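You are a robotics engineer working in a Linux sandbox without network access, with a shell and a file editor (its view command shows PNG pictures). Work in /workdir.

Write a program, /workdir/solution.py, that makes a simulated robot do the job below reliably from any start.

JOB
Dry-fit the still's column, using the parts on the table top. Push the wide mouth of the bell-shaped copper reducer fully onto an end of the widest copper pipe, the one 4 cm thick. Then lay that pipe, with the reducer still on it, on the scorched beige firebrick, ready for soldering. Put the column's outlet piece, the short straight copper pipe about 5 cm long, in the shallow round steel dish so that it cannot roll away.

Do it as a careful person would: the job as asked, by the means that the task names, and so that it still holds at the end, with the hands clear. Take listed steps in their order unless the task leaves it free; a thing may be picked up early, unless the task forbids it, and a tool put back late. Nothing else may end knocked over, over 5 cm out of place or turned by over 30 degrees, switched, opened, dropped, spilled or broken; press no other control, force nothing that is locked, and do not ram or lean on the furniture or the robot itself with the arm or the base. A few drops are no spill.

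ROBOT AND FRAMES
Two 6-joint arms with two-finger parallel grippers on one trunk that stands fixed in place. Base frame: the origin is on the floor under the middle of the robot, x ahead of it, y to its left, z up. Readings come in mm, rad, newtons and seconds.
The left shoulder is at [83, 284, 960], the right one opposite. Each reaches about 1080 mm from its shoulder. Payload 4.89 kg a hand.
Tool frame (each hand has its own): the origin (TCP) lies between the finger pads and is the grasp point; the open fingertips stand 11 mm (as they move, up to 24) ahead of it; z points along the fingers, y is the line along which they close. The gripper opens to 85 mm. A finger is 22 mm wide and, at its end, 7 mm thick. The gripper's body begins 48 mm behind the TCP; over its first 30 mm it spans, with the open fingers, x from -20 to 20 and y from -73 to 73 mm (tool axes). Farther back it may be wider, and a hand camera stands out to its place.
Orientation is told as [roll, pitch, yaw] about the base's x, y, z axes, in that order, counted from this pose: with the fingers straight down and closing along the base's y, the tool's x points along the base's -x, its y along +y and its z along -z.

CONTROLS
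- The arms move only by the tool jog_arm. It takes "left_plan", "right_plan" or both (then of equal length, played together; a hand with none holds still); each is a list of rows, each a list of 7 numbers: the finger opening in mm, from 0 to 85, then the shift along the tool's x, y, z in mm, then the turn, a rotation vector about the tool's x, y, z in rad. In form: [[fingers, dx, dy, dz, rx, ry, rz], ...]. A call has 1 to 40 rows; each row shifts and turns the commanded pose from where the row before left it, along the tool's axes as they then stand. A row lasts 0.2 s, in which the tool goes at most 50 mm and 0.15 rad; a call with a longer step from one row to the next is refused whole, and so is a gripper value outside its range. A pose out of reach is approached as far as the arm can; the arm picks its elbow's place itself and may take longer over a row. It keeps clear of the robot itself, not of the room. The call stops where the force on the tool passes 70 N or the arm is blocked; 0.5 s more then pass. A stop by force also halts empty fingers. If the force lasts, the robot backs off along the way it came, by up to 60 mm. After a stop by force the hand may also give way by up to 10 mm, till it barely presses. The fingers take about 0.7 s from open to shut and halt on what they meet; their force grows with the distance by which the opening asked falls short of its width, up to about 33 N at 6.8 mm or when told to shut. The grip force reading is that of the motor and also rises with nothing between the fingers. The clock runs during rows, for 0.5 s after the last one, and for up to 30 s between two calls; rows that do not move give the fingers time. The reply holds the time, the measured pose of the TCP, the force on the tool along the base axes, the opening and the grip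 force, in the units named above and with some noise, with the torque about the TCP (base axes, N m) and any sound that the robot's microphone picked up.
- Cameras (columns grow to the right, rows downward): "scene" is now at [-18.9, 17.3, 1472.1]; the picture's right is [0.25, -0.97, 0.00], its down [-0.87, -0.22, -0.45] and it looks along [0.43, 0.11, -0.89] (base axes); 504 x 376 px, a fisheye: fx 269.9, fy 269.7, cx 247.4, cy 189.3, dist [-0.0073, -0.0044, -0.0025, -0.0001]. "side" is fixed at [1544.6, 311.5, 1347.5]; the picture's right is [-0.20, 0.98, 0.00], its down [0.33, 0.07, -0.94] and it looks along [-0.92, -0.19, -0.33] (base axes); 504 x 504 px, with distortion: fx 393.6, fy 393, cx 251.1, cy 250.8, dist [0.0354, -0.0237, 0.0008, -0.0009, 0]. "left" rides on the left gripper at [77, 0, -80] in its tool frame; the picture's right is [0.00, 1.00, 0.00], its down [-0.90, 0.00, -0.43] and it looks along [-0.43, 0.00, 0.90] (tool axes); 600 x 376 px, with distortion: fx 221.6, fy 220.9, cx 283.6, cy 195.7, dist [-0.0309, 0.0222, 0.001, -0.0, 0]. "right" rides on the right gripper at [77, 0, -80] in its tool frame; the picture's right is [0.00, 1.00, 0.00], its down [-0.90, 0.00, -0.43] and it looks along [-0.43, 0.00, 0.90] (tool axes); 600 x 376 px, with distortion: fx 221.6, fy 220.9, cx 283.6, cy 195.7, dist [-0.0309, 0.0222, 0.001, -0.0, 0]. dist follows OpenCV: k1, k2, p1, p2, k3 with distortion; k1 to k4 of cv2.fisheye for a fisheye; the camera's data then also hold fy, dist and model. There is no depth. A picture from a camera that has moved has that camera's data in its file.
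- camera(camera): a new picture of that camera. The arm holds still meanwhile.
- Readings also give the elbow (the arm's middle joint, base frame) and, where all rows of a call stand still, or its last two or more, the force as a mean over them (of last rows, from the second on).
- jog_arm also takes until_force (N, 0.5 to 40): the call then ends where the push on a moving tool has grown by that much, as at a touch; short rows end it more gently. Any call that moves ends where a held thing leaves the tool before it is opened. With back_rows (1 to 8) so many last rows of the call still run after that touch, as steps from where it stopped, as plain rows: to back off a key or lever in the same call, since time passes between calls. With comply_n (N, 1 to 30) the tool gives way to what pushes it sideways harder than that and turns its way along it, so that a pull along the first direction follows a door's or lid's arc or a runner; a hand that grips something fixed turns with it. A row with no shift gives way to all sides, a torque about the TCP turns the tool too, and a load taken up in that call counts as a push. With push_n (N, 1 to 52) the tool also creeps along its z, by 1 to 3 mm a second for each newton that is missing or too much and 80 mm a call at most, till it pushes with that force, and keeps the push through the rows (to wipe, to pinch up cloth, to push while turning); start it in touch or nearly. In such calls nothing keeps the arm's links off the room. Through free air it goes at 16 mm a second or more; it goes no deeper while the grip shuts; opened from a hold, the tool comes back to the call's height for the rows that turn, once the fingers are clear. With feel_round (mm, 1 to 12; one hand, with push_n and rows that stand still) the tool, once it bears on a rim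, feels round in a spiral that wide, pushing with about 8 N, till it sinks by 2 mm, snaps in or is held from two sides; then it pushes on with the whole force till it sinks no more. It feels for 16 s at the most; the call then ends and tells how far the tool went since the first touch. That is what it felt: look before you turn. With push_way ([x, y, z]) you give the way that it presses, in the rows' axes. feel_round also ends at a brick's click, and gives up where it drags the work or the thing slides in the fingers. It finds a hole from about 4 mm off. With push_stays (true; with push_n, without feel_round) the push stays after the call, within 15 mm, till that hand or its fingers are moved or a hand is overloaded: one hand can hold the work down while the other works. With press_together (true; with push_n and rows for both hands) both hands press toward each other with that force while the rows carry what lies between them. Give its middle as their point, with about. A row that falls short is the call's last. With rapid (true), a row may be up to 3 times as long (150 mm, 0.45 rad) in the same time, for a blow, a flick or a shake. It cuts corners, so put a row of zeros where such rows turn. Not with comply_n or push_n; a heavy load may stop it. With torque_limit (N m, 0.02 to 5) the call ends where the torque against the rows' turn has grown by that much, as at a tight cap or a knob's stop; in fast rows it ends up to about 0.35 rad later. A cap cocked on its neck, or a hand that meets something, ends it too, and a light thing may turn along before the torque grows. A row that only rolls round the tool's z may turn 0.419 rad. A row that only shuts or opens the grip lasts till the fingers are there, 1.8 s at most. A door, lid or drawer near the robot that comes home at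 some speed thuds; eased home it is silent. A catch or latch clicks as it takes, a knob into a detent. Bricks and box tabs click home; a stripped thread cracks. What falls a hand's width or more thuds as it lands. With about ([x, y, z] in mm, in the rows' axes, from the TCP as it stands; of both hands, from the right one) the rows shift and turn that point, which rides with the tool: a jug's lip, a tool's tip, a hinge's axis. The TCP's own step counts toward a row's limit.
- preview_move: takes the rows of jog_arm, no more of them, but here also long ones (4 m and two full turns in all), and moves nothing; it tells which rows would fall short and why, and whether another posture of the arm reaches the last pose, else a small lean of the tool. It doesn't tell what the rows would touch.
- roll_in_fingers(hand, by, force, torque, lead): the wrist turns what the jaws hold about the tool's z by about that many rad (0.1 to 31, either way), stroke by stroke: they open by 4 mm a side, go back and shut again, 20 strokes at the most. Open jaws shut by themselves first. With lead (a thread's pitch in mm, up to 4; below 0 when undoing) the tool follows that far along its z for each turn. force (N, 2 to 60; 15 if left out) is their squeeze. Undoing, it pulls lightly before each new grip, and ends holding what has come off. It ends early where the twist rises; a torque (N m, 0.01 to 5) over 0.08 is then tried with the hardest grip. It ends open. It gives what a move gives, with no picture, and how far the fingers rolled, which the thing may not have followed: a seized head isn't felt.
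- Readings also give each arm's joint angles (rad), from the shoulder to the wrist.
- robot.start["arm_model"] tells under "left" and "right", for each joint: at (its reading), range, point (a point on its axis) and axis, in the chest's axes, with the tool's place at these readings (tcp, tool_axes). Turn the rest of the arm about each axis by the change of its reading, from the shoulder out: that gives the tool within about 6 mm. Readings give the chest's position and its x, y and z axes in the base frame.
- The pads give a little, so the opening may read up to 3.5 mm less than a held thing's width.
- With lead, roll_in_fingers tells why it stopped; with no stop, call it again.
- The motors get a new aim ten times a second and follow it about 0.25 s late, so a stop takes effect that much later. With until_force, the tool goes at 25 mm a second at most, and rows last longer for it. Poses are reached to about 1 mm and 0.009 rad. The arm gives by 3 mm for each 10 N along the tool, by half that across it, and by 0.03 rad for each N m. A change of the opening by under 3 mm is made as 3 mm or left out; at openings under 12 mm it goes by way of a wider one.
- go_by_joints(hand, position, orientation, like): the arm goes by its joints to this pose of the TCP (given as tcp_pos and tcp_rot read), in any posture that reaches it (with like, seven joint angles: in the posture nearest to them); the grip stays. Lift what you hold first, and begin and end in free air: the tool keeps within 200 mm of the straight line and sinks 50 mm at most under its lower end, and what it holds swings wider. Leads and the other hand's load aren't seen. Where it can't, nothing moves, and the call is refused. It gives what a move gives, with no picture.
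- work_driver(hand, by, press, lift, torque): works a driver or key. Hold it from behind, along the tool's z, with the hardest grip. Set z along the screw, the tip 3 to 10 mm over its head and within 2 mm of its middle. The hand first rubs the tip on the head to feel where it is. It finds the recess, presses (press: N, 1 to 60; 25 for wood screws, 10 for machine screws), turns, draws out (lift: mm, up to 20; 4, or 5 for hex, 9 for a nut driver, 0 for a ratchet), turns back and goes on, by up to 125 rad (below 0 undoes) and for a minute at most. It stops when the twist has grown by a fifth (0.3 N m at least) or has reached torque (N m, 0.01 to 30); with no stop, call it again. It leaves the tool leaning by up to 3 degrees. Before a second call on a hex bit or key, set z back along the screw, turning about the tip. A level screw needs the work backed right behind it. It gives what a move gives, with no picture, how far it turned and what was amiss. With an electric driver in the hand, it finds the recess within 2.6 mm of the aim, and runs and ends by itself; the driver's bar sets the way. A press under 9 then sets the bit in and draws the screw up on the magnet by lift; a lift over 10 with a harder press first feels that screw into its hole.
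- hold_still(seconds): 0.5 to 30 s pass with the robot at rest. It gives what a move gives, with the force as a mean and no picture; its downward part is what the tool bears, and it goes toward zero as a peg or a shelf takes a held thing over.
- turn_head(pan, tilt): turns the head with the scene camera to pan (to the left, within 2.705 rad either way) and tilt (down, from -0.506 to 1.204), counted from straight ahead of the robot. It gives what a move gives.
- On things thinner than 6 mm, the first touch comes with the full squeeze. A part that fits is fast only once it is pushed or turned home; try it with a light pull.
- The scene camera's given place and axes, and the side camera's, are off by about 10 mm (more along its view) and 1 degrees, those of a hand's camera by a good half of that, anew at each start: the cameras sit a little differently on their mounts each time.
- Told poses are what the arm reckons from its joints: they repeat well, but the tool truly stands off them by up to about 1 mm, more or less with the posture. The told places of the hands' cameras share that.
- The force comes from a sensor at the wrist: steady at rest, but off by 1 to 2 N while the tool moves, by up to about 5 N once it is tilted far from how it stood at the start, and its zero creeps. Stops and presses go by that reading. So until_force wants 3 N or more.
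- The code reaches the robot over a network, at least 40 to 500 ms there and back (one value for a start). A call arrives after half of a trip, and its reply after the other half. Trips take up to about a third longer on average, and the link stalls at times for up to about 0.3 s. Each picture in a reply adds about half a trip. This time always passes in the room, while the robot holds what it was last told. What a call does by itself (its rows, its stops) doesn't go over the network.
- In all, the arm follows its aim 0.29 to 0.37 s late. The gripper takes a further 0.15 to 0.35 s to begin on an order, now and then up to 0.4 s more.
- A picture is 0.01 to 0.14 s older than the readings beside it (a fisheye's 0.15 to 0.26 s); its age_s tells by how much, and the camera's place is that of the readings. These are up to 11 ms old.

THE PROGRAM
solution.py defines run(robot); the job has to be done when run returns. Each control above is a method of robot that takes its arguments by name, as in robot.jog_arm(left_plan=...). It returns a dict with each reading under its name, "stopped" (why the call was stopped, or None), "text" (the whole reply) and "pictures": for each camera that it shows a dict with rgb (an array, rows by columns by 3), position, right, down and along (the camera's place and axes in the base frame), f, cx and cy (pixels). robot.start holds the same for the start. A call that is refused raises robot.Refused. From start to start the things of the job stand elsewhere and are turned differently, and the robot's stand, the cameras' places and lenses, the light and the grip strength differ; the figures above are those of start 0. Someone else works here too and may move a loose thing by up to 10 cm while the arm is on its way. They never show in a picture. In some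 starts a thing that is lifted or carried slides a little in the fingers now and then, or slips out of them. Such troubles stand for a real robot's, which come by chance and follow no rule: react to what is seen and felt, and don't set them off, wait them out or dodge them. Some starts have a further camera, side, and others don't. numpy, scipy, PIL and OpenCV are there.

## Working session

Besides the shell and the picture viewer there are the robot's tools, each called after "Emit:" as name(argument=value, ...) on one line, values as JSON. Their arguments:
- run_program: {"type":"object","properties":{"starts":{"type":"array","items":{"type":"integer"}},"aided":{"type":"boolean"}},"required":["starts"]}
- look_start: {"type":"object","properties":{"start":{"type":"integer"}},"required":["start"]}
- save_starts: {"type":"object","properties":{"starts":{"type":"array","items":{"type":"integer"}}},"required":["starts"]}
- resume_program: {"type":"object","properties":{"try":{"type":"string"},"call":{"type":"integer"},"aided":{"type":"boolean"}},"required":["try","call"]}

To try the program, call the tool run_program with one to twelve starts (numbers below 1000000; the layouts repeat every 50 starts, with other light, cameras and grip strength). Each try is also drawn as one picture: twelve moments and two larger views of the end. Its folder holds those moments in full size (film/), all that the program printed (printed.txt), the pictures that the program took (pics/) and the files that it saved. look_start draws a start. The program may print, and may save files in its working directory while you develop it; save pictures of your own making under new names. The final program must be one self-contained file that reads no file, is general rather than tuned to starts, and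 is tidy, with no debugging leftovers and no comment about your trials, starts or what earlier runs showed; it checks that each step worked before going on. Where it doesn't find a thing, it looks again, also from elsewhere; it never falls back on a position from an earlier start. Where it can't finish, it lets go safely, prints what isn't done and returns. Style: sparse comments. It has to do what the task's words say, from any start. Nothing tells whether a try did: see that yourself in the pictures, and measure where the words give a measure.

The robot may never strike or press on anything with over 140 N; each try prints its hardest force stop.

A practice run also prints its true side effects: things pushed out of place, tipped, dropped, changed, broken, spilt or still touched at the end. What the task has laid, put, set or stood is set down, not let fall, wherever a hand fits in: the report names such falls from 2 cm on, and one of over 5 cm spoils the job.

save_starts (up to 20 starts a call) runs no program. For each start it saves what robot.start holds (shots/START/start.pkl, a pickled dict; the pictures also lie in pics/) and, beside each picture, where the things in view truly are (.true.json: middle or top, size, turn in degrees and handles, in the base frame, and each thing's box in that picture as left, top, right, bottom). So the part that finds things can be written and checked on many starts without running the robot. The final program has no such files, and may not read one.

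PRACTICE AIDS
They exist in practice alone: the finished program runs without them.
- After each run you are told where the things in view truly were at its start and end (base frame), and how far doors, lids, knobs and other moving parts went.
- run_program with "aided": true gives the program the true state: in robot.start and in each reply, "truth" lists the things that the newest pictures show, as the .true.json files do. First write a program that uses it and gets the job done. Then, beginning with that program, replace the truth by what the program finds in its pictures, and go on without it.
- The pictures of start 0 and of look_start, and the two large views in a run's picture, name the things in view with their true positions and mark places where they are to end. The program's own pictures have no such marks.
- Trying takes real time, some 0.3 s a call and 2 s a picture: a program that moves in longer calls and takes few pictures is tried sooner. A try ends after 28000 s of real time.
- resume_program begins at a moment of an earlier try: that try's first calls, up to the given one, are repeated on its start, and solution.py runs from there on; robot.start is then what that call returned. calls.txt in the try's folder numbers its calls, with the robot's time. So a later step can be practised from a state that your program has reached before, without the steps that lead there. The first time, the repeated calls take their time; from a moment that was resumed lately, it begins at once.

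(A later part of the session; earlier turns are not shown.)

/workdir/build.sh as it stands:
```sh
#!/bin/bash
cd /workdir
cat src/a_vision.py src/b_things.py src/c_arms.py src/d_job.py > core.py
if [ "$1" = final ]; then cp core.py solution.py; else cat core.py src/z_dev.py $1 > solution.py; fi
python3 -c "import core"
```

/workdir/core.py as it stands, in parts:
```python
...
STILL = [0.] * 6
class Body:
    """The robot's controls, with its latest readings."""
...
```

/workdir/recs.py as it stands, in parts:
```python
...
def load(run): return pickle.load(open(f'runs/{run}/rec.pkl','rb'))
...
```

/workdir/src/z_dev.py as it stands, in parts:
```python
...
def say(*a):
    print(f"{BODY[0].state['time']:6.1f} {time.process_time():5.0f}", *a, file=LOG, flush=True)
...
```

```bash
cd /workdir && ls runs/020_start9 && cat runs/020_start9/printed.txt && grep -v "  shot" runs/020_start9/log.txt | cut -c1-210 | sed -n 8,200p
```

```text
calls.txt
film
film.png
log.txt
pics
printed.txt
rec.pkl
solution.py
TROUBLE 121.8 join the wide pipe slipped out of the fingers
TROUBLE 322.9 set_down the short pipe slipped out of the fingers
Done.
  41.6    60 survey -> None table 889.5 mounts ['[73.74, -4.83, -77.01]', '[74.79, -4.26, -72.3]']
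  41.6    60 finger_room right wide pipe reducer -> 50.25 
  41.6    60 finger_room left reducer wide pipe -> 29.98 
  83.3    61 settle wide pipe 0.45 [704.1, -13.3, 911.0, 175.8, -0.2] [0.55, 0.58, 0.52, 0.35] red 0.13
  83.3    61 locate right wide pipe -> (.,.) [704.1, -13.3, 911.0, 175.8, -0.2]
  85.8    61 still_there wide pipe 0.03 [-1.0, -1.37, -0.21]
  92.4    61 settle wide pipe 0.09 [685.4, -22.7, 910.2, -8.7, 4.3] [0.17, 0.18, 0.0, 0.15] red 0.13
  92.4    66 search -> ((0.23,[626.6, -55.7, 908.3, 171.8, -1.1])) wide pipe
 103.8    66 settle wide pipe 0.44 [627.4, -55.2, 910.4, 171.9, -0.3] [0.51, 0.55, 0.37, 0.44] red 0.13
 103.8    66 locate right wide pipe -> (.,.) [627.4, -55.2, 910.4, 171.9, -0.3]
 106.2    66 still_there wide pipe 0.47 [-1.19, 0.3, 0.06]
 110.9    66 feel_to right [640.26, -56.99, 915.43] 5 -> False [640.4, -56.6, 916.2] F [-0.6, 1.1, 1.1]
 110.9    67 still_there wide pipe 0.46 [0.81, 0.14, 0.94]
 112.8    67 rest right -> [-0.7, 1.3, 1.3] 
 118.6    67 lift right wide pipe -> True gap 40.5 gf 44.0 F [0.0, 1.3, -4.2] T [-0.19, -0.11, -0.06]
 118.6    67 pick right wide pipe -> None 
 121.8    67 TROUBLE in join the wide pipe slipped out of the fingers
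 121.8    67 finger_room right wide pipe reducer -> 254.07 
 121.8    67 finger_room left reducer wide pipe -> 96.53 
 132.4    74 search -> ((0.33,[548.0, -36.8, 912.0, -142.3, -1.6]),(0.17,[581.1, -99.9, 942.4, -133.6, -0.8])) wide pipe
 148.0    74 settle wide pipe 0.45 [548.6, -35.9, 910.1, -141.1, 0.0] [0.5, 0.53, 0.41, 0.39] red 0.13
 148.0    74 locate right wide pipe -> (.,.) [548.6, -35.9, 910.1, -141.1, 0.0]
 150.4    75 still_there wide pipe 0.37 [-0.26, 0.47, -0.06]
 155.2    75 feel_to right [558.68, -27.74, 915.06] 5 -> False [557.5, -28.0, 915.4] F [0.4, 0.9, 0.6]
 155.2    75 still_there wide pipe 0.36 [-0.09, 0.94, 1.02]
 157.2    75 rest right -> [0.4, 0.9, 0.6] 
 163.0    75 lift right wide pipe -> True gap 40.5 gf 43.5 F [0.3, -0.3, -4.1] T [0.06, -0.02, -0.03]
 163.0    75 pick right wide pipe -> None 
 176.4    75 settle reducer 0.50 [773.6, 63.7, 911.3, 161.1, 19.7] [0.53, 0.5, 0.61, 0.46] red 0.13
 176.4    75 locate left reducer -> (.,.) [773.6, 63.7, 911.3, 161.1, 19.7]
 178.9    75 still_there reducer 0.45 [-0.14, 0.04, -0.86]
 183.4    75 feel_to left [758.44, 68.83, 919.08] 5 -> False [759.2, 68.9, 919.1] F [-0.9, -0.1, 0.6]
 183.4    75 still_there reducer 0.43 [0.28, 0.01, -0.57]
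 185.3    75 rest left -> [-1.2, -0.2, 0.3] 
 191.1    75 lift left reducer -> True gap 44.0 gf 43.8 F [0.5, -0.5, -1.1] T [0.07, 0.09, -0.01]
 191.1    75 pick left reducer -> None 
 192.5    76 see_load right -> True [12.7, -0.0, 1.0, -180.0, 14.3]
 192.5    76 see_load left -> True [-17.1, -0.0, 4.8, -0.2, -8.1]
 198.4    76 see_load left -> True [-17.3, -0.1, 6.9, 0.3, -11.8]
 201.1    76 see_load left -> True [-17.4, 0.1, 6.8, -0.4, -11.3]
 201.1    77 find_pipe_end -> ([702.01, -90.96, 970.07],[0.0, 1.0, -0.0]) 
 203.8    77 see_load left -> True [-17.3, -0.1, 6.5, 0.1, -10.8]
 203.8    78 find_pipe_end -> ([702.23, -90.74, 968.92],[0.0, 1.0, -0.01]) 
 203.8    78 line_up -> ([702.23, -90.74, 968.92],[0.0, 1.0, -0.01]) 
 206.3    78 rest left -> [-0.5, 0.3, -0.7] 
 210.6    78 rest left -> [-0.8, 0.4, -1.1] 
 212.9    78 press -> None 4 [689.8, -77.7, 971.7] F [-0.8, 2.6, -0.5] T [-0.1, -0.08, 0.0]
 217.5    78 press -> None 4 [698.9, -80.4, 970.9] F [-4.3, 3.7, -0.7] T [-0.15, -0.02, -0.16]
 222.8    78 press -> None 5 [699.2, -90.2, 971.1] F [2.4, 1.9, -0.8] T [-0.07, -0.07, 0.04]
 222.8    78 depth -> 15.28 
 225.8    78 press -> None 8 [699.3, -97.2, 971.5] F [2.5, 3.9, -1.7] T [0.05, -0.12, 0.07]
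 225.8    78 depth -> 22.27 
 225.8    78 hook_on [702.23, -90.74, 968.92] [0.0, 1.0, -0.01] 1 -> True 
 228.5    78 press -> None 10 [700.4, -104.7, 971.0] F [1.3, 6.8, -1.3] T [0.11, -0.1, 0.03]
 228.5    78 depth -> 29.74 
 231.4    78 press -> None 16 [701.1, -108.3, 970.2] F [1.0, 15.1, -1.3] T [0.05, -0.01, -0.01]
 231.4    78 depth -> 33.30 
 234.1    78 press -> None 23 [702.3, -110.7, 969.8] F [-0.3, 22.1, -0.5] T [-0.01, -0.09, -0.04]
 234.1    78 depth -> 35.68 
 236.8    78 press -> None 23 [702.3, -110.7, 969.8] F [-0.5, 22.5, -0.4] T [-0.06, -0.12, -0.05]
 236.8    78 depth -> 35.68 
 239.8    78 heard: snap
 239.8    78 press -> None 23 [702.4, -111.6, 969.4] F [-0.4, 22.9, 0.6] T [0.02, -0.08, -0.09]
 239.8    78 depth -> 36.58 
 243.6    78 rest left -> [2.2, -5.7, -0.6] 
 244.9    78 push_home [702.23, -90.74, 968.92] [0.0, 1.0, -0.01] [-0.5, 0.3, -0.7] [-0.07, -0.06, -0.01] -> True 
 248.5    78 join -> None 
 253.9    78 see_load right -> True [12.9, 0.1, 6.2, -180.0, 13.1]
 256.6    78 see_load right -> True [12.9, 0.0, 6.4, -180.0, 12.8]
 259.6    78 see_load right -> True [12.9, 0.1, 6.5, -179.9, 12.5]
 259.6    78 settle firebrick 0.38 [600.1, -378.7, 904.3, 90.0, 0.0] [0.43, 0.43, 0.48, 0.33] red 0.00
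 259.6    78 locate right firebrick -> (.,.) [600.1, -378.7, 904.3, 90.0, 0.0]
 262.9    78 rest right -> [0.7, -0.9, -5.3] 
 265.1    78 stop stopped in row 7 (right hand): the force on the tool changed by as muc
 265.1    78 feel_to right [599.4, -364.2, 928.2] 3.50 -> True [599.6, -364.7, 952.8] F [0.8, -0.9, -3.8]
 266.5    78 rest right -> [0.8, -0.7, -4.6] 
 269.1    78 rest right -> [0.5, -1.1, -2.3] 
 271.7    78 rest right -> [0.8, -2.1, 1.4] 
 276.0    78 set_down right [600.1, -375.7, 940.9, 90.0, 0.0] -> None 
 284.2    79 settle pipe with the reducer 0.40 [600.5, -378.5, 941.9, 90.1, 0.4] [0.4, 0.39, 0.44, 0.41] red 0.13
 284.2    79 locate right pipe with the reducer -> (.,.) [600.5, -378.5, 941.9, 90.1, 0.4]
 284.2    79 settle firebrick 0.28 [600.8, -378.8, 903.5, 90.0, 0.0] [0.44, 0.56, 0.6, 0.12] red 0.00
 284.2    79 lay_column -> None 
 297.8    79 settle short pipe 0.32 [863.6, 229.7, 898.2, 86.5, 0.3] [0.4, 0.44, 0.52, 0.23] red 0.13
 297.8    79 locate left short pipe -> (.,.) [863.6, 229.7, 898.2, 86.5, 0.3]
 300.3    80 still_there short pipe 0.32 [-0.41, 0.02, -0.06]
 305.0    80 feel_to left [863.63, 229.74, 916.84] 5 -> False [864.1, 229.5, 917.4] F [0.4, -0.1, 0.1]
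 305.0    80 still_there short pipe 0.41 [0.07, 0.13, 1.03]
 306.9    80 rest left -> [0.3, 0.0, 0.4] 
 312.0    80 lift left short pipe -> True gap 15.3 gf 44.2 F [0.2, -0.2, 0.0] T [0.04, 0.03, -0.01]
 312.0    80 pick left short pipe -> None 
 317.4    80 see_load left -> True [-1.0, -0.0, 20.6, 180.5, -0.5]
 319.9    80 see_load left -> True [-2.1, 0.0, 22.2, 180.1, -1.4]
 319.9    80 settle dish 0.38 [586.0, 468.6, 912.5, 0.0, 90.0] [0.38, 0.38] red 0.00
 319.9    80 locate left dish -> (.,.) [586.0, 468.6, 912.5, 0.0, 90.0]
 322.9    80 TROUBLE in set_down the short pipe slipped out of the fingers
 333.3    83 search -> ((0.30,[577.2, 466.6, 913.0, 84.7, -1.5]),(0.09,[811.4, 379.7, 895.0, 155.6, 1.5])) short pipe
 344.0    84 settle short pipe 0.28 [577.4, 467.7, 913.0, 85.2, -0.7] [0.43, 0.47, 0.54, 0.27] red 0.13
 344.0    84 locate left short pipe -> (.,.) [577.4, 467.7, 913.0, 85.2, -0.7]
 346.6    84 still_there short pipe 0.36 [-0.62, 0.18, -0.21]
 351.2    84 feel_to left [577.37, 467.68, 931.69] 5 -> False [577.4, 467.8, 931.4] F [-0.5, -0.1, 0.3]
 351.2    84 still_there short pipe 0.37 [-0.07, 0.14, 0.64]
 353.1    84 rest left -> [-0.4, -0.1, 0.3] 
 359.0    84 lift left short pipe -> True gap 15.5 gf 44.3 F [-0.5, 0.5, 0.1] T [-0.05, -0.05, 0.0]
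 359.0    84 pick left short pipe -> None 
 361.0    84 see_load left -> True [-1.7, 0.1, 20.1, 180.1, -1.0]
 363.6    84 see_load left -> True [-1.9, 0.1, 20.6, 180.3, -0.4]
 363.6    85 settle dish 0.39 [585.9, 468.8, 912.8, 0.0, 90.0] [0.39, 0.39] red 0.00
 363.6    85 locate left dish -> (.,.) [585.9, 468.8, 912.8, 0.0, 90.0]
 368.6    85 rest left -> [-0.3, 0.3, -0.2] 
 371.0    85 stop stopped in row 8 (left hand): the force on the tool changed by as much
 371.0    85 feel_to left [586.0, 467.0, 912.4] 3.50 -> True [586.1, 467.0, 931.7] F [-0.3, -0.1, 1.6]
 374.6    85 set_down left [585.9, 468.8, 913.3, 84.9, 0.0] -> None 
 380.0    85 settle short pipe 0.26 [591.4, 466.0, 914.1, 84.7, -0.9] [0.38, 0.46, 0.5, 0.16] red 0.13
 380.0    85 locate left short pipe -> (.,.) [591.4, 466.0, 914.1, 84.7, -0.9]
 380.0    85 stow_outlet -> None 
 380.0    85 put_back left -> None 
 385.9    85 put_back right -> None 
```

```bash
cd /workdir
cat > tmp/inj.py <<'E'


# ---- fault injection (dev only): lets a load go in mid-carry, once per thing
_jog = Body.jog
FAULT = {}
def _inj(self, plans, **options):
    if not FAULT:
        rng = np.random.default_rng(int(abs(sum(self.robot.start['left_joint angles']) + 3 * sum(self.robot.start['right_joint angles'])) * 1e4))
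        FAULT.update({'reducer': rng.uniform(30, 400), 'pipe with the reducer': rng.uniform(20, 520), 'short pipe': rng.uniform(30, 450)})
        say('faults', FAULT)
    for arm, rows in plans.items():
        if arm.load and not options and FAULT.get(arm.load.name, -1) > 0:
            name = arm.load.name
            for i, row in enumerate(rows):
                FAULT[name] -= np.linalg.norm(row[:3])
                if FAULT[name] <= 0:
                    plan = [[float(v) for v in (0, *r)] for r in rows[:i + 1]][-40:]
                    self.robot.jog_arm(**{f'{arm.name}_plan': plan})
                    r = self.robot.jog_arm(**{f'{arm.name}_plan': [[arm.load.width + 25, 0, 0, 0, 0, 0, 0]] * 5})
                    say('TROUBLE injected', name, r[f'{arm.name}_tcp_pos'])
                    return _jog(self, {arm: [STILL]})
    return _jog(self, plans, **options)
Body.jog = _inj
E
./build.sh tmp/inj.py && echo built
```

```text
built
```

Emit:
run_program(starts=[1,4,8,10])

```text
start 1: the program ran to its end; ended at 458 s after 231 calls; force stops 0; side effects: none; picture: runs/021_start1/film.png
truly, at the start (base frame, mm): wide copper pipe middle [703.0, -63.0, 911.0], turned -94.0 degrees; firebrick top [600.0, -430.0, 922.0], turned 90.0 degrees; short copper pipe middle [864.0, 180.0, 898.0], turned -5.0 degrees; steel parts dish middle [575.0, 410.0, 912.0], turned 91.0 degrees; first bend of the large copper sheet middle [728.0, -200.0, 890.0], turned to -0.0 degrees (shut 0.0, open 45.0); firebrick middle [600.0, -430.0, 906.0], turned 90.0 degrees; second bend of the large copper sheet middle [728.0, -143.0, 890.0], turned to -0.0 degrees (shut 0.0, open 45.0); third bend of the large copper sheet middle [728.0, -86.0, 890.0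], turned to 0.0 degrees (shut 0.0, open 45.0); fourth bend of the large copper sheet middle [728.0, -29.0, 890.0], turned to -0.0 degrees (shut 0.0, open 45.0); medium copper pipe middle [626.0, 192.0, 901.0], turned -23.0 degrees; copper reducer coupling middle [774.0, 14.0, 911.0], turned -109.0 degrees; fifth bend of the large copper sheet middle [728.0, 27.0, 890.0], turned to -0.0 degrees (shut 0.0, open 45.0); 29 cm thin copper pipe middle [688.0, 154.0, 898.0], turned -22.0 degrees; eighth bend of the large copper sheet middle [728.0, 254.0, 890.0], turned to -0.0 degrees (shut 0.0, open 45.0); ninth bend of the large copper sheet middle [728.0, 311.0, 890.0], turned to -0.0 degrees (shut 0.0, open 45.0); seventh bend of the large copper sheet middle [728.0, 197.0, 890.0], turned to 0.0 degrees (shut 0.0, open 45.0)
truly, at the end (base frame, mm): wide copper pipe middle [601.0, -426.0, 942.0], turned -180.0 degrees; firebrick top [600.0, -430.0, 922.0], turned 90.0 degrees; short copper pipe middle [577.0, 406.0, 913.0], turned -6.0 degrees; steel parts dish middle [575.0, 410.0, 912.0], turned 91.0 degrees; firebrick middle [600.0, -430.0, 906.0], turned 90.0 degrees; copper reducer coupling middle [600.0, -266.0, 942.0], turned -180.0 degrees; copper tee middle [727.0, 413.0, 909.0], turned -40.0 degrees; eleventh bend of the large copper sheet middle [728.0, 424.0, 890.0], turned to 0.0 degrees (shut 0.0, open 45.0); twelfth bend of the large copper sheet middle [728.0, 481.0, 890.0], turned to -0.0 degrees (shut 0.0, open 45.0); flat copper ring middle [558.0, 626.0, 890.0], turned 90.0 degrees; tenth bend of the large copper sheet middle [728.0, 368.0, 890.0], turned to -0.0 degrees (shut 0.0, open 45.0); copper tee middle [752.0, 392.0, 902.0], turned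 -35.0 degrees; ninth bend of the large copper sheet middle [728.0, 311.0, 890.0], turned to -0.0 degrees (shut 0.0, open 45.0); medium copper pipe middle [626.0, 192.0, 901.0], turned -23.0 degrees; eighth bend of the large copper sheet middle [728.0, 254.0, 890.0], turned to -0.0 degrees (shut 0.0, open 45.0); right-angle copper elbow middle [819.0, 419.0, 900.0], turned 28.0 degrees
truly, parts that move: first bend of the large copper sheet turns from 0 (shut) to 45 (open) degrees: -0 at the start, -0 to -0 on the way, -0 at the end; second bend of the large copper sheet turns from 0 (shut) to 45 (open) degrees: -0 at the start, -0 to -0 on the way, -0 at the end; third bend of the large copper sheet turns from 0 (shut) to 45 (open) degrees: 0 at the start, 0 to 0 on the way, -0 at the end; fourth bend of the large copper sheet turns from 0 (shut) to 45 (open) degrees: -0 at the start, -0 to -0 on the way, 0 at the end; fifth bend of the large copper sheet turns from 0 (shut) to 45 (open) degrees: -0 at the start, -0 to -0 on the way, -0 at the end; eighth bend of the large copper sheet turns from 0 (shut) to 45 (open) degrees: -0 at the start, -0 to -0 on the way, -0 at the end; ninth bend of the large copper sheet turns from 0 (shut) to 45 (open) degrees: -0 at the start, -0 to -0 on the way, -0 at the end; seventh bend of the large copper sheet turns from 0 (shut) to 45 (open) degrees: 0 at the start, 0 to 0 on the way, 0 at the end
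TROUBLE 136.8 lift the reducer slipped out of the fingers
TROUBLE 139.4 locate stopped in row 3 (left hand): the held thing left the tool; the commanded pose is now the 
TROUBLE 262.7 locate the pipe with the reducer slipped out of the fingers
TROUBLE 265.2 locate stopped in row 3 (right hand): the held thing left the tool; the commanded pose is now the
TROUBLE 388.5 lift the short pipe slipped out of the fingers
Done.

start 4: the program ran to its end; ended at 408 s after 194 calls; force stops 0; side effects: none; picture: runs/021_start4/film.png
truly, at the start (base frame, mm): wide copper pipe middle [703.0, -12.0, 911.0], turned -94.0 degrees; firebrick top [600.0, -380.0, 922.0], turned 90.0 degrees; short copper pipe middle [864.0, 230.0, 898.0], turned -5.0 degrees; steel parts dish middle [581.0, 451.0, 912.0], turned -103.0 degrees; medium copper pipe middle [626.0, 242.0, 901.0], turned -23.0 degrees; 29 cm thin copper pipe middle [688.0, 204.0, 898.0], turned -22.0 degrees; eighth bend of the large copper sheet middle [727.0, 304.0, 890.0], turned to -0.0 degrees (shut 0.0, open 45.0); seventh bend of the large copper sheet middle [727.0, 248.0, 890.0], turned to 0.0 degrees (shut 0.0, open 45.0); ninth bend of the large copper sheet middle [727.0, 361.0, 890.0], turned to -0.0 degrees (shut 0.0, open 45.0); firebrick middle [600.0, -380.0, 906.0], turned 90.0 degrees; large copper sheet middle [728.0, 191.0, 890.0], turned 90.0 degrees; tenth bend of the large copper sheet middle [727.0, 418.0, 890.0], turned to -0.0 degrees (shut 0.0, open 45.0); first bend of the large copper sheet middle [728.0, -149.0, 890.0], turned to -0.0 degrees (shut 0.0, open 45.0); copper tee middle [726.0, 463.0, 909.0], turned -40.0 degrees; second bend of the large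 copper sheet middle [728.0, -93.0, 890.0], turned to -0.0 degrees (shut 0.0, open 45.0)
truly, at the end (base frame, mm): wide copper pipe middle [598.0, -379.0, 942.0], turned -1.0 degrees; firebrick top [600.0, -380.0, 922.0], turned 90.0 degrees; short copper pipe middle [580.0, 449.0, 912.0], turned -4.0 degrees; steel parts dish middle [581.0, 451.0, 912.0], turned -103.0 degrees; firebrick middle [600.0, -380.0, 906.0], turned 90.0 degrees; copper reducer coupling middle [600.0, -219.0, 942.0], turned -1.0 degrees; copper tee middle [726.0, 463.0, 909.0], turned -40.0 degrees; tenth bend of the large copper sheet middle [727.0, 418.0, 890.0], turned to -0.0 degrees (shut 0.0, open 45.0); eleventh bend of the large copper sheet middle [727.0, 475.0, 890.0], turned to 0.0 degrees (shut 0.0, open 45.0); medium copper pipe middle [626.0, 242.0, 901.0], turned -23.0 degrees; copper tee middle [752.0, 442.0, 902.0], turned -35.0 degrees; ninth bend of the large copper sheet middle [727.0, 361.0, 890.0], turned to -0.0 degrees (shut 0.0, open 45.0); twelfth bend of the large copper sheet middle [727.0, 531.0, 890.0], turned to -0.0 degrees (shut 0.0, open 45.0); eighth bend of the large copper sheet middle [727.0, 304.0, 890.0], turned to -0.0 degrees (shut 0.0, open 45.0); flat copper ring middle [558.0, 676.0, 890.0], turned 90.0 degrees; seventh bend of the large copper sheet middle [727.0, 248.0, 890.0], turned to 0.0 degrees (shut 0.0, open 45.0)
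truly, parts that move: eighth bend of the large copper sheet turns from 0 (shut) to 45 (open) degrees: -0 at the start, -0 to -0 on the way, -0 at the end; seventh bend of the large copper sheet turns from 0 (shut) to 45 (open) degrees: 0 at the start, 0 to 0 on the way, 0 at the end; ninth bend of the large copper sheet turns from 0 (shut) to 45 (open) degrees: -0 at the start, -0 to -0 on the way, -0 at the end; tenth bend of the large copper sheet turns from 0 (shut) to 45 (open) degrees: -0 at the start, -0 to -0 on the way, -0 at the end; first bend of the large copper sheet turns from 0 (shut) to 45 (open) degrees: -0 at the start, -0 to -0 on the way, -0 at the end; second bend of the large copper sheet turns from 0 (shut) to 45 (open) degrees: -0 at the start, -0 to -0 on the way, -0 at the end; sixth bend of the large copper sheet turns from 0 (shut) to 45 (open) degrees: 0 at the start, 0 to 0 on the way, 0 at the end; fifth bend of the large copper sheet turns from 0 (shut) to 45 (open) degrees: -0 at the start, -0 to -0 on the way, -0 at the end
TROUBLE 150.7 lift the reducer slipped out of the fingers
TROUBLE 153.3 locate stopped in row 3 (left hand): the held thing left the tool; the commanded pose is now the 
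TROUBLE 337.2 locate the short pipe slipped out of the fingers
Done.

start 8: the program ran to its end; ended at 384 s after 183 calls; force stops 0; side effects: none; picture: runs/021_start8/film.png
truly, at the start (base frame, mm): wide copper pipe middle [703.0, -12.0, 911.0], turned -94.0 degrees; firebrick top [600.0, -380.0, 922.0], turned 90.0 degrees; short copper pipe middle [864.0, 230.0, 898.0], turned -5.0 degrees; steel parts dish middle [586.0, 489.0, 912.0], turned 0.0 degrees; medium copper pipe middle [626.0, 242.0, 901.0], turned -23.0 degrees; 29 cm thin copper pipe middle [688.0, 204.0, 898.0], turned -22.0 degrees; seventh bend of the large copper sheet middle [727.0, 248.0, 890.0], turned to 0.0 degrees (shut 0.0, open 45.0); eighth bend of the large copper sheet middle [727.0, 304.0, 890.0], turned to -0.0 degrees (shut 0.0, open 45.0); large copper sheet middle [728.0, 191.0, 890.0], turned 90.0 degrees; ninth bend of the large copper sheet middle [727.0, 361.0, 890.0], turned to -0.0 degrees (shut 0.0, open 45.0); sixth bend of the large copper sheet middle [728.0, 134.0, 890.0], turned to 0.0 degrees (shut 0.0, open 45.0); firebrick middle [600.0, -380.0, 906.0], turned 90.0 degrees; tenth bend of the large copper sheet middle [727.0, 418.0, 890.0], turned to -0.0 degrees (shut 0.0, open 45.0); copper tee middle [726.0, 463.0, 909.0], turned -40.0 degrees
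truly, at the end (base frame, mm): wide copper pipe middle [596.0, -380.0, 942.0], turned 180.0 degrees; firebrick top [600.0, -380.0, 922.0], turned 90.0 degrees; short copper pipe middle [586.0, 487.0, 912.0], turned 62.0 degrees; steel parts dish middle [586.0, 489.0, 912.0], turned 0.0 degrees; firebrick middle [600.0, -380.0, 906.0], turned 90.0 degrees; copper reducer coupling middle [597.0, -219.0, 942.0], turned 0.0 degrees; copper tee middle [729.0, 461.0, 908.0], turned -39.0 degrees; tenth bend of the large copper sheet middle [727.0, 418.0, 890.0], turned to -0.0 degrees (shut 0.0, open 45.0); eleventh bend of the large copper sheet middle [727.0, 474.0, 890.0], turned to -0.0 degrees (shut 0.0, open 45.0); medium copper pipe middle [626.0, 242.0, 902.0], turned -23.0 degrees; copper tee middle [752.0, 441.0, 902.0], turned -35.0 degrees; ninth bend of the large copper sheet middle [727.0, 361.0, 890.0], turned to 0.0 degrees (shut 0.0, open 45.0); twelfth bend of the large copper sheet middle [727.0, 531.0, 890.0], turned to 0.0 degrees (shut 0.0, open 45.0); eighth bend of the large copper sheet middle [727.0, 304.0, 890.0], turned to -0.0 degrees (shut 0.0, open 45.0); flat copper ring middle [558.0, 676.0, 890.0], turned 90.0 degrees; seventh bend of the large copper sheet middle [727.0, 247.0, 890.0], turned to 0.0 degrees (shut 0.0, open 45.0)
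truly, parts that move: seventh bend of the large copper sheet turns from 0 (shut) to 45 (open) degrees: 0 at the start, 0 to 0 on the way, 0 at the end; eighth bend of the large copper sheet turns from 0 (shut) to 45 (open) degrees: -0 at the start, -0 to -0 on the way, -0 at the end; ninth bend of the large copper sheet turns from 0 (shut) to 45 (open) degrees: -0 at the start, -0 to -0 on the way, 0 at the end; sixth bend of the large copper sheet turns from 0 (shut) to 45 (open) degrees: 0 at the start, 0 to 0 on the way, 0 at the end; tenth bend of the large copper sheet turns from 0 (shut) to 45 (open) degrees: -0 at the start, -0 to -0 on the way, -0 at the end; fifth bend of the large copper sheet turns from 0 (shut) to 45 (open) degrees: -0 at the start, -0 to -0 on the way, -0 at the end; fourth bend of the large copper sheet turns from 0 (shut) to 45 (open) degrees: -0 at the start, -0 to -0 on the way, 0 at the end; first bend of the large copper sheet turns from 0 (shut) to 45 (open) degrees: -0 at the start, -0 to -0 on the way, -0 at the end
TROUBLE 313.4 locate the short pipe slipped out of the fingers
Done.

start 10: the program ran to its end; ended at 1077 s after 643 calls; force stops 2, the hardest at 81 N; side effects: column pipe was dropped, not set down; stub was dropped, not set down; wide copper pipe was let fall 12 cm into its place; short copper pipe was let fall 6 cm into its place; picture: runs/021_start10/film.png
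truly, at the start (base frame, mm): wide copper pipe middle [653.0, -13.0, 911.0], turned -94.0 degrees; firebrick top [550.0, -380.0, 922.0], turned 90.0 degrees; short copper pipe middle [814.0, 230.0, 898.0], turned -5.0 degrees; steel parts dish middle [535.0, 473.0, 912.0], turned 74.0 degrees; first bend of the large copper sheet middle [678.0, -150.0, 890.0], turned to -0.0 degrees (shut 0.0, open 45.0); second bend of the large copper sheet middle [678.0, -93.0, 890.0], turned to -0.0 degrees (shut 0.0, open 45.0); medium copper pipe middle [576.0, 242.0, 901.0], turned -23.0 degrees; third bend of the large copper sheet middle [678.0, -36.0, 890.0], turned to 0.0 degrees (shut 0.0, open 45.0); fourth bend of the large copper sheet middle [678.0, 21.0, 890.0], turned to -0.0 degrees (shut 0.0, open 45.0); 29 cm thin copper pipe middle [638.0, 204.0, 898.0], turned -22.0 degrees; eighth bend of the large copper sheet middle [678.0, 304.0, 890.0], turned to -0.0 degrees (shut 0.0, open 45.0); firebrick middle [550.0, -380.0, 906.0], turned 90.0 degrees; seventh bend of the large copper sheet middle [678.0, 247.0, 890.0], turned to 0.0 degrees (shut 0.0, open 45.0); copper reducer coupling middle [724.0, 64.0, 911.0], turned -109.0 degrees; ninth bend of the large copper sheet middle [678.0, 361.0, 890.0], turned to -0.0 degrees (shut 0.0, open 45.0); fifth bend of the large copper sheet middle [678.0, 77.0, 890.0], turned to -0.0 degrees (shut 0.0, open 45.0)
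truly, at the end (base frame, mm): wide copper pipe middle [664.0, -103.0, 911.0], turned -62.0 degrees; firebrick top [550.0, -380.0, 922.0], turned 90.0 degrees; short copper pipe middle [600.0, 444.0, 898.0], turned -14.0 degrees; steel parts dish middle [535.0, 473.0, 912.0], turned 74.0 degrees; firebrick middle [550.0, -380.0, 906.0], turned 90.0 degrees; copper tee middle [678.0, 462.0, 909.0], turned -38.0 degrees; tenth bend of the large copper sheet middle [678.0, 418.0, 890.0], turned to -0.0 degrees (shut 0.0, open 45.0); copper tee middle [702.0, 442.0, 902.0], turned -35.0 degrees; eleventh bend of the large copper sheet middle [678.0, 474.0, 890.0], turned to -0.0 degrees (shut 0.0, open 45.0); ninth bend of the large copper sheet middle [678.0, 361.0, 890.0], turned to 0.0 degrees (shut 0.0, open 45.0); twelfth bend of the large copper sheet middle [678.0, 531.0, 890.0], turned to -0.0 degrees (shut 0.0, open 45.0); medium copper pipe middle [576.0, 242.0, 901.0], turned -23.0 degrees; eighth bend of the large copper sheet middle [678.0, 304.0, 890.0], turned to -0.0 degrees (shut 0.0, open 45.0); right-angle copper elbow middle [769.0, 469.0, 900.0], turned 28.0 degrees; shallow copper elbow middle [768.0, 383.0, 900.0], turned -158.0 degrees; seventh bend of the large copper sheet middle [678.0, 247.0, 890.0], turned to -0.0 degrees (shut 0.0, open 45.0)
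truly, parts that move: first bend of the large copper sheet turns from 0 (shut) to 45 (open) degrees: -0 at the start, -0 to -0 on the way, 0 at the end; second bend of the large copper sheet turns from 0 (shut) to 45 (open) degrees: -0 at the start, -0 to 0.1 on the way, 0.1 at the end; third bend of the large copper sheet turns from 0 (shut) to 45 (open) degrees: 0 at the start, -0.2 to 0 on the way, -0.1 at the end; fourth bend of the large copper sheet turns from 0 (shut) to 45 (open) degrees: -0 at the start, -0 to -0 on the way, 0 at the end; eighth bend of the large copper sheet turns from 0 (shut) to 45 (open) degrees: -0 at the start, -0 to -0 on the way, -0 at the end; seventh bend of the large copper sheet turns from 0 (shut) to 45 (open) degrees: 0 at the start, 0 to 0 on the way, -0 at the end; ninth bend of the large copper sheet turns from 0 (shut) to 45 (open) degrees: -0 at the start, -0 to -0 on the way, 0 at the end; fifth bend of the large copper sheet turns from 0 (shut) to 45 (open) degrees: -0 at the start, -0 to -0 on the way, 0 at the end
TROUBLE 142.4 line_up the reducer slipped out of the fingers
TROUBLE 202.3 set_down the right hand fell 92 mm short
TROUBLE 211.4 set_down the right hand fell 88 mm short
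TROUBLE 220.4 set_down the right hand fell 101 mm short
TROUBLE 229.1 set_down the right hand fell 116 mm short
TROUBLE 237.7 set_down the right hand fell 123 mm short
TROUBLE 256.1 set_down the right hand fell 106 mm short
TROUBLE 298.0 locate the short pipe slipped out of the fingers
TROUBLE 505.2 locate the short pipe was not found
TROUBLE 622.9 locate the short pipe was not found
TROUBLE 754.8 locate the short pipe was not found
TROUBLE 865.0 locate the short pipe was not found
TROUBLE 1063.6 locate the short pipe was not found
Not done: push the reducer onto the wide pipe (the right hand fell 123 mm short).
Not done: lay the pipe with the reducer on the firebrick (the reducer is not on the pipe).
Not done: put the short pipe in the dish (the short pipe was not found).
```

```bash
cd /workdir && python3 summ.py 021 | cut -c1-1500; grep -v "  shot" runs/021_start10/log.txt | cut -c1-190 | sed -n 25,95p
```

```text
== runs/021_start1 ["table 891.0 mounts ['[76.09, -2.18, -73.95]', '[73.11, 4.13, -77.61]']"]
Swide :0.40@702,-63/0.12@522,-417 Sreduc:0.29@773,13/0.15@743,24 Sshort:0.27@859,178/0.12@824,329 Sfireb:0.69@598,-430/0.24@1005,-659 Sdish:0.47@577,410/0.20@980,-603 wide :0.43 st0.46 st0.47 lift:T gf34.6 reduc:0.48 st0.45 st0.43 [131.0 TROUBLE injected reducer [759.0, 18.2, 956.7]] [136.8 TROUBLE in lift the reducer slipped out of the fingers] [139.4 TROUBLE in locate stopped in row 3 (left hand): the held thing left th] Sreduc:0.45@783,-3/0.15@705,-202 reduc:0.46 st0.43 st0.38 lift:T gf34.8 p8 hook:T p10 p16 [238.3 snap] p23 push:T [255.9 TROUBLE injected pipe with the reducer [624.7, -398.9, 975.4]] [262.7 TROUBLE in locate the pipe with the reducer slipped out of the fingers] [265.2 TROUBLE in locate stopped in row 3 (right hand): the held thing left t] Spipe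 :0.22@888,-422/0.17@728,-215 pipe :0.17 Spipe :0.42@935,-434 pipe :0.41 st0.46 st0.41 lift:T gf34.8 fireb:0.37 pipe :0.42 fireb:0.29 short:0.32 st0.30 st0.41 [382.9 TROUBLE injected short pipe [863.2, 177.5, 962.0]] [388.5 TROUBLE in lift the short pipe slipped out of the fingers] Sshort:0.29@861,181/0.19@743,269 short:0.28 st0.28 st0.36 lift:T gf34.8 dish:0.38 short:0.29
== runs/021_start4 ["table 889.5 mounts ['[75.36, -5.06, -76.92]', '[73.41, 9.73, -78.92]']"]
Swide :0.38@704,-12 Sreduc:0.39@776,64/0.18@567,-460 Sshort:0.27@865,230/0.10@817,382 Sfireb:0.71@600,-380/0.18@600,-458 Sdish:0.48@581,452/0.17@978,-562 wide :0.45 st0.48 st0.47 lift:T gf34.9 reduc:0.50 st0.45 st0.42 [144.4 TROUBLE injected reducer [757.8, 69.0, 950.0]] [150.7 TROUBLE in lift the reducer slipped out of the fingers] [153.3 TROUBLE in locate stopped in row 3 (left hand): the held thing left th] Sreduc:0.39@781,61/0.22@706,-146 reduc:0.42 st0.43 st0.35 lift:T gf34.7 p8 hook:T p10 p16 [255.6 snap] p23 push:T fireb:0.35 pipe :0.41 fireb:0.28 short:0.31 st0.29 st0.39 lift:T gf34.4 [330.0 TROUBLE injected short pipe [777.5, 327.2, 974.3]] [337.2 TROUBLE in locate the short pipe slipped out of the fingers] Sshort:0.31@777,328/0.19@868,439 short:0.31 st0.32 st0.37 lift:T gf34.6 dish:0.36 short:0.29
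== runs/021_start8 ["table 894.0 mounts ['[76.89, 3.74, -82.54]', '[80.54, -2.21, -88.0]']"]
Swide :0.36@704,-12 Sreduc:0.39@775,63/0.16@642,-308 Sshort:0.23@864,229/0.09@819,380 Sfireb:0.60@600,-378/0.24@1012,-604 Sdish:0.43@587,486/0.17@981,-561 wide :0.41 st0.05 wide :0.03 Swide :0.44@680,-102/0.17@665,-132 wide :0.41 st0.46 st0.47 lift:T gf35.7 reduc:0.50 st0.44 st0.44 lift:T gf35.9 p8 hook:T p10 p16 p23 p23 [225.9 snap] p23 push:T fireb:0.34 pipe :0.42 fireb:0.26 short:0.29 st0.33 st0.40 lift:T gf36.1 [306.2 TROUBLE injected short pipe [617.0, 503.9, 974.4]] [313.4 TROUBLE in locate the short pipe slipped out of the fingers] Sshort:0.31@580,508/0.07@844,447 short:0.29 st0.42 st0.41 lift:T gf36.1 dish:0.37 short:0.23
== runs/021_start10 ["table 889.5 mounts ['[78.27, -6.6, -83.58]', '[73.8, 3.74, -78.86]']"]
Swide :0.43@654,-13 Sreduc:0.38@724,63/0.17@692,74 Sshort:0.35@814,230/0.10@822,443 Sfireb:0.66@549,-380/0.25@957,-612 Sdish:0.45@535,473/0.21@938,-563 wide :0.46 st0.46 st0.47 lift:T gf38.8 reduc:0.52 st0.46 st0.44 lift:T gf38.5 [136.7 TROUBLE injected reducer [676.3, -23.5, 981.6]] [142.4 TROUBLE in line_up the reducer slipped out of the fingers] Sreduc:0.39@677,8/0.19@677,-25 reduc:0.42 st0.42 st0.45 lift:T gf37.9 [202.3 TROUBLE in set_down the right hand fell 92 mm short] [211.4 TROUBLE in set_down the right hand fell 88 mm short] [220.4 TROUBLE in set_down the right hand fell 101 mm short] [229.1 TROUBLE in set_down the right hand fell 116 mm short] [237.7 TROUBLE in set_down the right hand fell 123 mm short] [256.1 TROUBLE in set_down the right hand fell 106 mm short] short:0.31 st0.32 st0.41 lift:T gf38.7 [289.8 TROUBLE injected short pipe [643.4, 441.0, 972.5]] [298.0 TROUBLE in locate the short pipe slipped out of the fingers] Sshort:0.12@765,379/0.11@600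,446 short:0.02 Sshort:0.07@846,412/0.02@703,284 short:0.16 Sshort:0.20@600,444/0.11@685,438 short:0.24 st0.29 [blocked] short:0.20 Sshort:0.20@601,444/0.12@668,461 short:0.18 Sshort:0.17@600,444/0.14@668,460 short:0.23 st0.28 [blocked] short:0.12 Sshort:0.12@668,460/0.11@600,445 Sshort:0.23@601,443/0.09@766,468 short:0.08 Sshort:0.10@669,461/0.10@600,444 short:0.04 Sshort:0.09@767,381/0.05@720,425 Sshort:0.15@771,378/0.12@435,-615 short:0.04 Sshort:0.07@771,372/0.02@711,306 short:-0.07 Sshort:0.09@535,544/0.01@505,5
 125.0   119 rest left -> [1.1, -0.2, 0.0] 
 130.1   119 lift left reducer -> True gap 44.0 gf 38.5 F [0.6, -0.2, -1.2] T [0.05, 0.11, -0.02]
 130.1   119 pick left reducer -> None 
 131.2   120 see_load right -> True [14.7, 0.1, 3.3, -179.4, 13.4]
 131.2   120 see_load left -> True [-16.8, 0.1, 4.1, -0.2, -8.2]
 136.7   120 see_load left -> True [-17.5, -0.1, 5.3, 0.7, -9.8]
 136.7   120 TROUBLE injected reducer [676.3, -23.5, 981.6]
 142.4   120 TROUBLE in line_up the reducer slipped out of the fingers
 152.3   144 search -> ((0.39,[677.0, 8.1, 912.2, 270.0, 20.6]),(0.19,[677.0, -25.1, 922.0, 89.6, -14.2])) reducer
 180.7   145 settle reducer 0.42 [677.2, 8.5, 911.9, 269.8, 20.1] [0.49, 0.51, 0.57, 0.35] red 0.13
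 180.7   145 locate left reducer -> (.,.) [677.2, 8.5, 911.9, 269.8, 20.1]
 182.8   145 still_there reducer 0.42 [-0.38, 0.32, -0.6]
 187.2   145 feel_to left [677.1, -7.47, 919.76] 5 -> False [676.8, -6.6, 918.1] F [0.5, -0.1, 0.4]
 187.2   145 still_there reducer 0.45 [-0.05, -0.09, -0.63]
 188.7   145 rest left -> [0.6, -0.3, 0.5] 
 193.8   145 lift left reducer -> True gap 44.4 gf 37.9 F [0.3, -0.4, -1.2] T [0.07, 0.07, -0.01]
 193.8   145 pick left reducer -> None 
 195.8   145 see_load right -> True [14.7, 0.2, 14.4, -179.6, 6.9]
 202.3   145 TROUBLE in set_down the right hand fell 92 mm short
 206.1   145 see_load right -> True [14.7, 0.0, 15.0, -179.5, 7.6]
 211.4   145 TROUBLE in set_down the right hand fell 88 mm short
 215.3   146 see_load right -> True [14.7, 0.2, 16.9, -179.3, 3.3]
 220.4   146 TROUBLE in set_down the right hand fell 101 mm short
 224.2   146 see_load right -> True [14.7, 0.2, 17.9, -179.5, -1.1]
 229.1   146 TROUBLE in set_down the right hand fell 116 mm short
 232.9   146 see_load right -> True [14.7, 0.1, 17.5, -179.1, -1.1]
 237.7   146 TROUBLE in set_down the right hand fell 123 mm short
 241.4   146 rest left -> [0.8, -0.5, -0.8] 
 243.5   146 stop stopped in row 7 (left hand): the force on the tool changed by as much
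 243.5   146 feel_to left [677.7, -6.6, 896.3] 3.50 -> True [677.8, -6.9, 918.6] F [1.1, 0.0, 0.8]
 246.6   146 set_down left [677.2, 8.5, 911.9, 269.8, 20.1] -> None 
 246.6   146 put_back left -> None 
 248.3   146 stop stopped in row 4 (left hand): the force on the tool passed its limit a
 251.4   146 stop stopped in row 1 (left hand): the force on the tool passed its limit a
 256.1   146 TROUBLE in set_down the right hand fell 106 mm short
 257.4   146 feel_to right [677.6, -97.0, 889.15] 4 -> True [678.0, -97.0, 1049.4] F [0.0, -2.6, -2.9]
 262.6   146 put_back left -> None 
 267.5   146 put_back right -> None 
 277.4   147 settle short pipe 0.31 [813.4, 230.5, 898.1, 85.8, 0.4] [0.36, 0.4, 0.46, 0.21] red 0.13
 277.4   147 locate left short pipe -> (.,.) [813.4, 230.5, 898.1, 85.8, 0.4]
 279.5   147 still_there short pipe 0.32 [-0.07, -0.07, 0.12]
 283.8   147 feel_to left [813.44, 230.48, 916.74] 5 -> False [814.0, 230.8, 916.8] F [0.9, -0.5, 0.5]
 283.8   147 still_there short pipe 0.41 [0.69, -0.39, 0.77]
 285.3   147 rest left -> [1.0, -0.5, 0.6] 
 289.8   147 lift left short pipe -> True gap 15.1 gf 38.7 F [0.9, 0.1, -0.6] T [-0.03, 0.14, -0.04]
 289.8   147 pick left short pipe -> None 
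 289.8   147 TROUBLE injected short pipe [643.4, 441.0, 972.5]
 298.0   147 TROUBLE in locate the short pipe slipped out of the fingers
 306.9   154 search -> ((0.12,[764.7, 378.8, 895.1, 157.4, 3.3]),(0.11,[600.1, 446.0, 895.3, 69.6, 5.0])) short pipe
 322.3   154 settle short pipe 0.02 [771.8, 376.0, 895.2, 135.2, 3.5] [0.15, 0.15, 0.21, 0.01] red 0.13
 322.3   159 search -> ((0.07,[845.9, 411.8, 895.1, 105.3, -1.1]),(0.02,[703.0, 283.6, 897.5, 158.3, -2.7])) short pipe
 337.5   160 settle short pipe 0.16 [600.7, 444.0, 899.3, 76.5, 3.2] [0.22, 0.29, 0.16, 0.1] red 0.12
 337.5   164 search -> ((0.20,[600.4, 444.1, 899.1, 76.5, 0.3]),(0.11,[684.6, 437.8, 894.8, 51.7, -2.4])) short pipe
 346.7   165 settle short pipe 0.24 [600.5, 444.1, 899.3, 74.6, 0.3] [0.24, 0.28, 0.17, 0.18] red 0.13
 346.7   165 locate left short pipe -> (.,.) [600.5, 444.1, 899.3, 74.6, 0.3]
 348.9   165 still_there short pipe 0.29 [-0.39, -0.43, -0.05]
 352.6   165 stop stopped in row 14 (left hand): the force on the tool changed by as muc
 352.6   165 feel_to left [600.5, 444.13, 917.93] 5 -> True [600.5, 444.1, 928.3] F [1.0, -0.1, 0.8]
 358.7   165 settle short pipe 0.20 [600.7, 443.8, 899.3, 75.5, 0.3] [0.25, 0.3, 0.13, 0.2] red 0.13
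 358.7   170 search -> ((0.20,[600.6, 443.9, 898.8, 74.8, 0.8]),(0.12,[668.5, 460.8, 900.2, 66.5, -4.4])) short pipe
 368.0   170 settle short pipe 0.18 [600.3, 444.0, 898.7, 76.1, 2.1] [0.24, 0.29, 0.11, 0.18] red 0.13
 368.0   175 search -> ((0.17,[600.1, 444.1, 898.8, 75.7, 2.3]),(0.14,[668.4, 460.5, 900.0, 67.3, -4.3])) short pipe
 377.7   176 settle short pipe 0.23 [600.4, 444.1, 898.7, 74.4, 1.7] [0.23, 0.28, 0.14, 0.17] red 0.12
 377.7   176 locate left short pipe -> (.,.) [600.4, 444.1, 898.7, 74.4, 1.7]
 379.3   176 still_there short pipe 0.28 [-0.52, 0.47, 0.06]
 383.2   176 stop stopped in row 14 (left hand): the force on the tool changed by as muc
 383.2   176 feel_to left [600.37, 444.05, 917.34] 5 -> True [599.7, 443.5, 928.2] F [0.5, -0.3, 1.1]
 389.3   176 settle short pipe 0.12 [601.0, 444.3, 899.4, 74.5, 2.2] [0.23, 0.28, 0.08, 0.18] red 0.13
 389.3   180 search -> ((0.12,[668.2, 460.5, 900.7, 66.4, -5.3]),(0.11,[600.5, 444.9, 898.3, 74.6, 2.1])) short pipe
 401.6   187 search -> ((0.23,[601.3, 443.4, 900.7, 72.1, 2.1]),(0.09,[766.2, 468.0, 902.6, -2.0, -3.0])) short pipe
 413.4   188 settle short pipe 0.08 [600.6, 444.3, 898.4, 76.1, 3.5] [0.22, 0.29, 0.05, 0.15] red 0.13
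```

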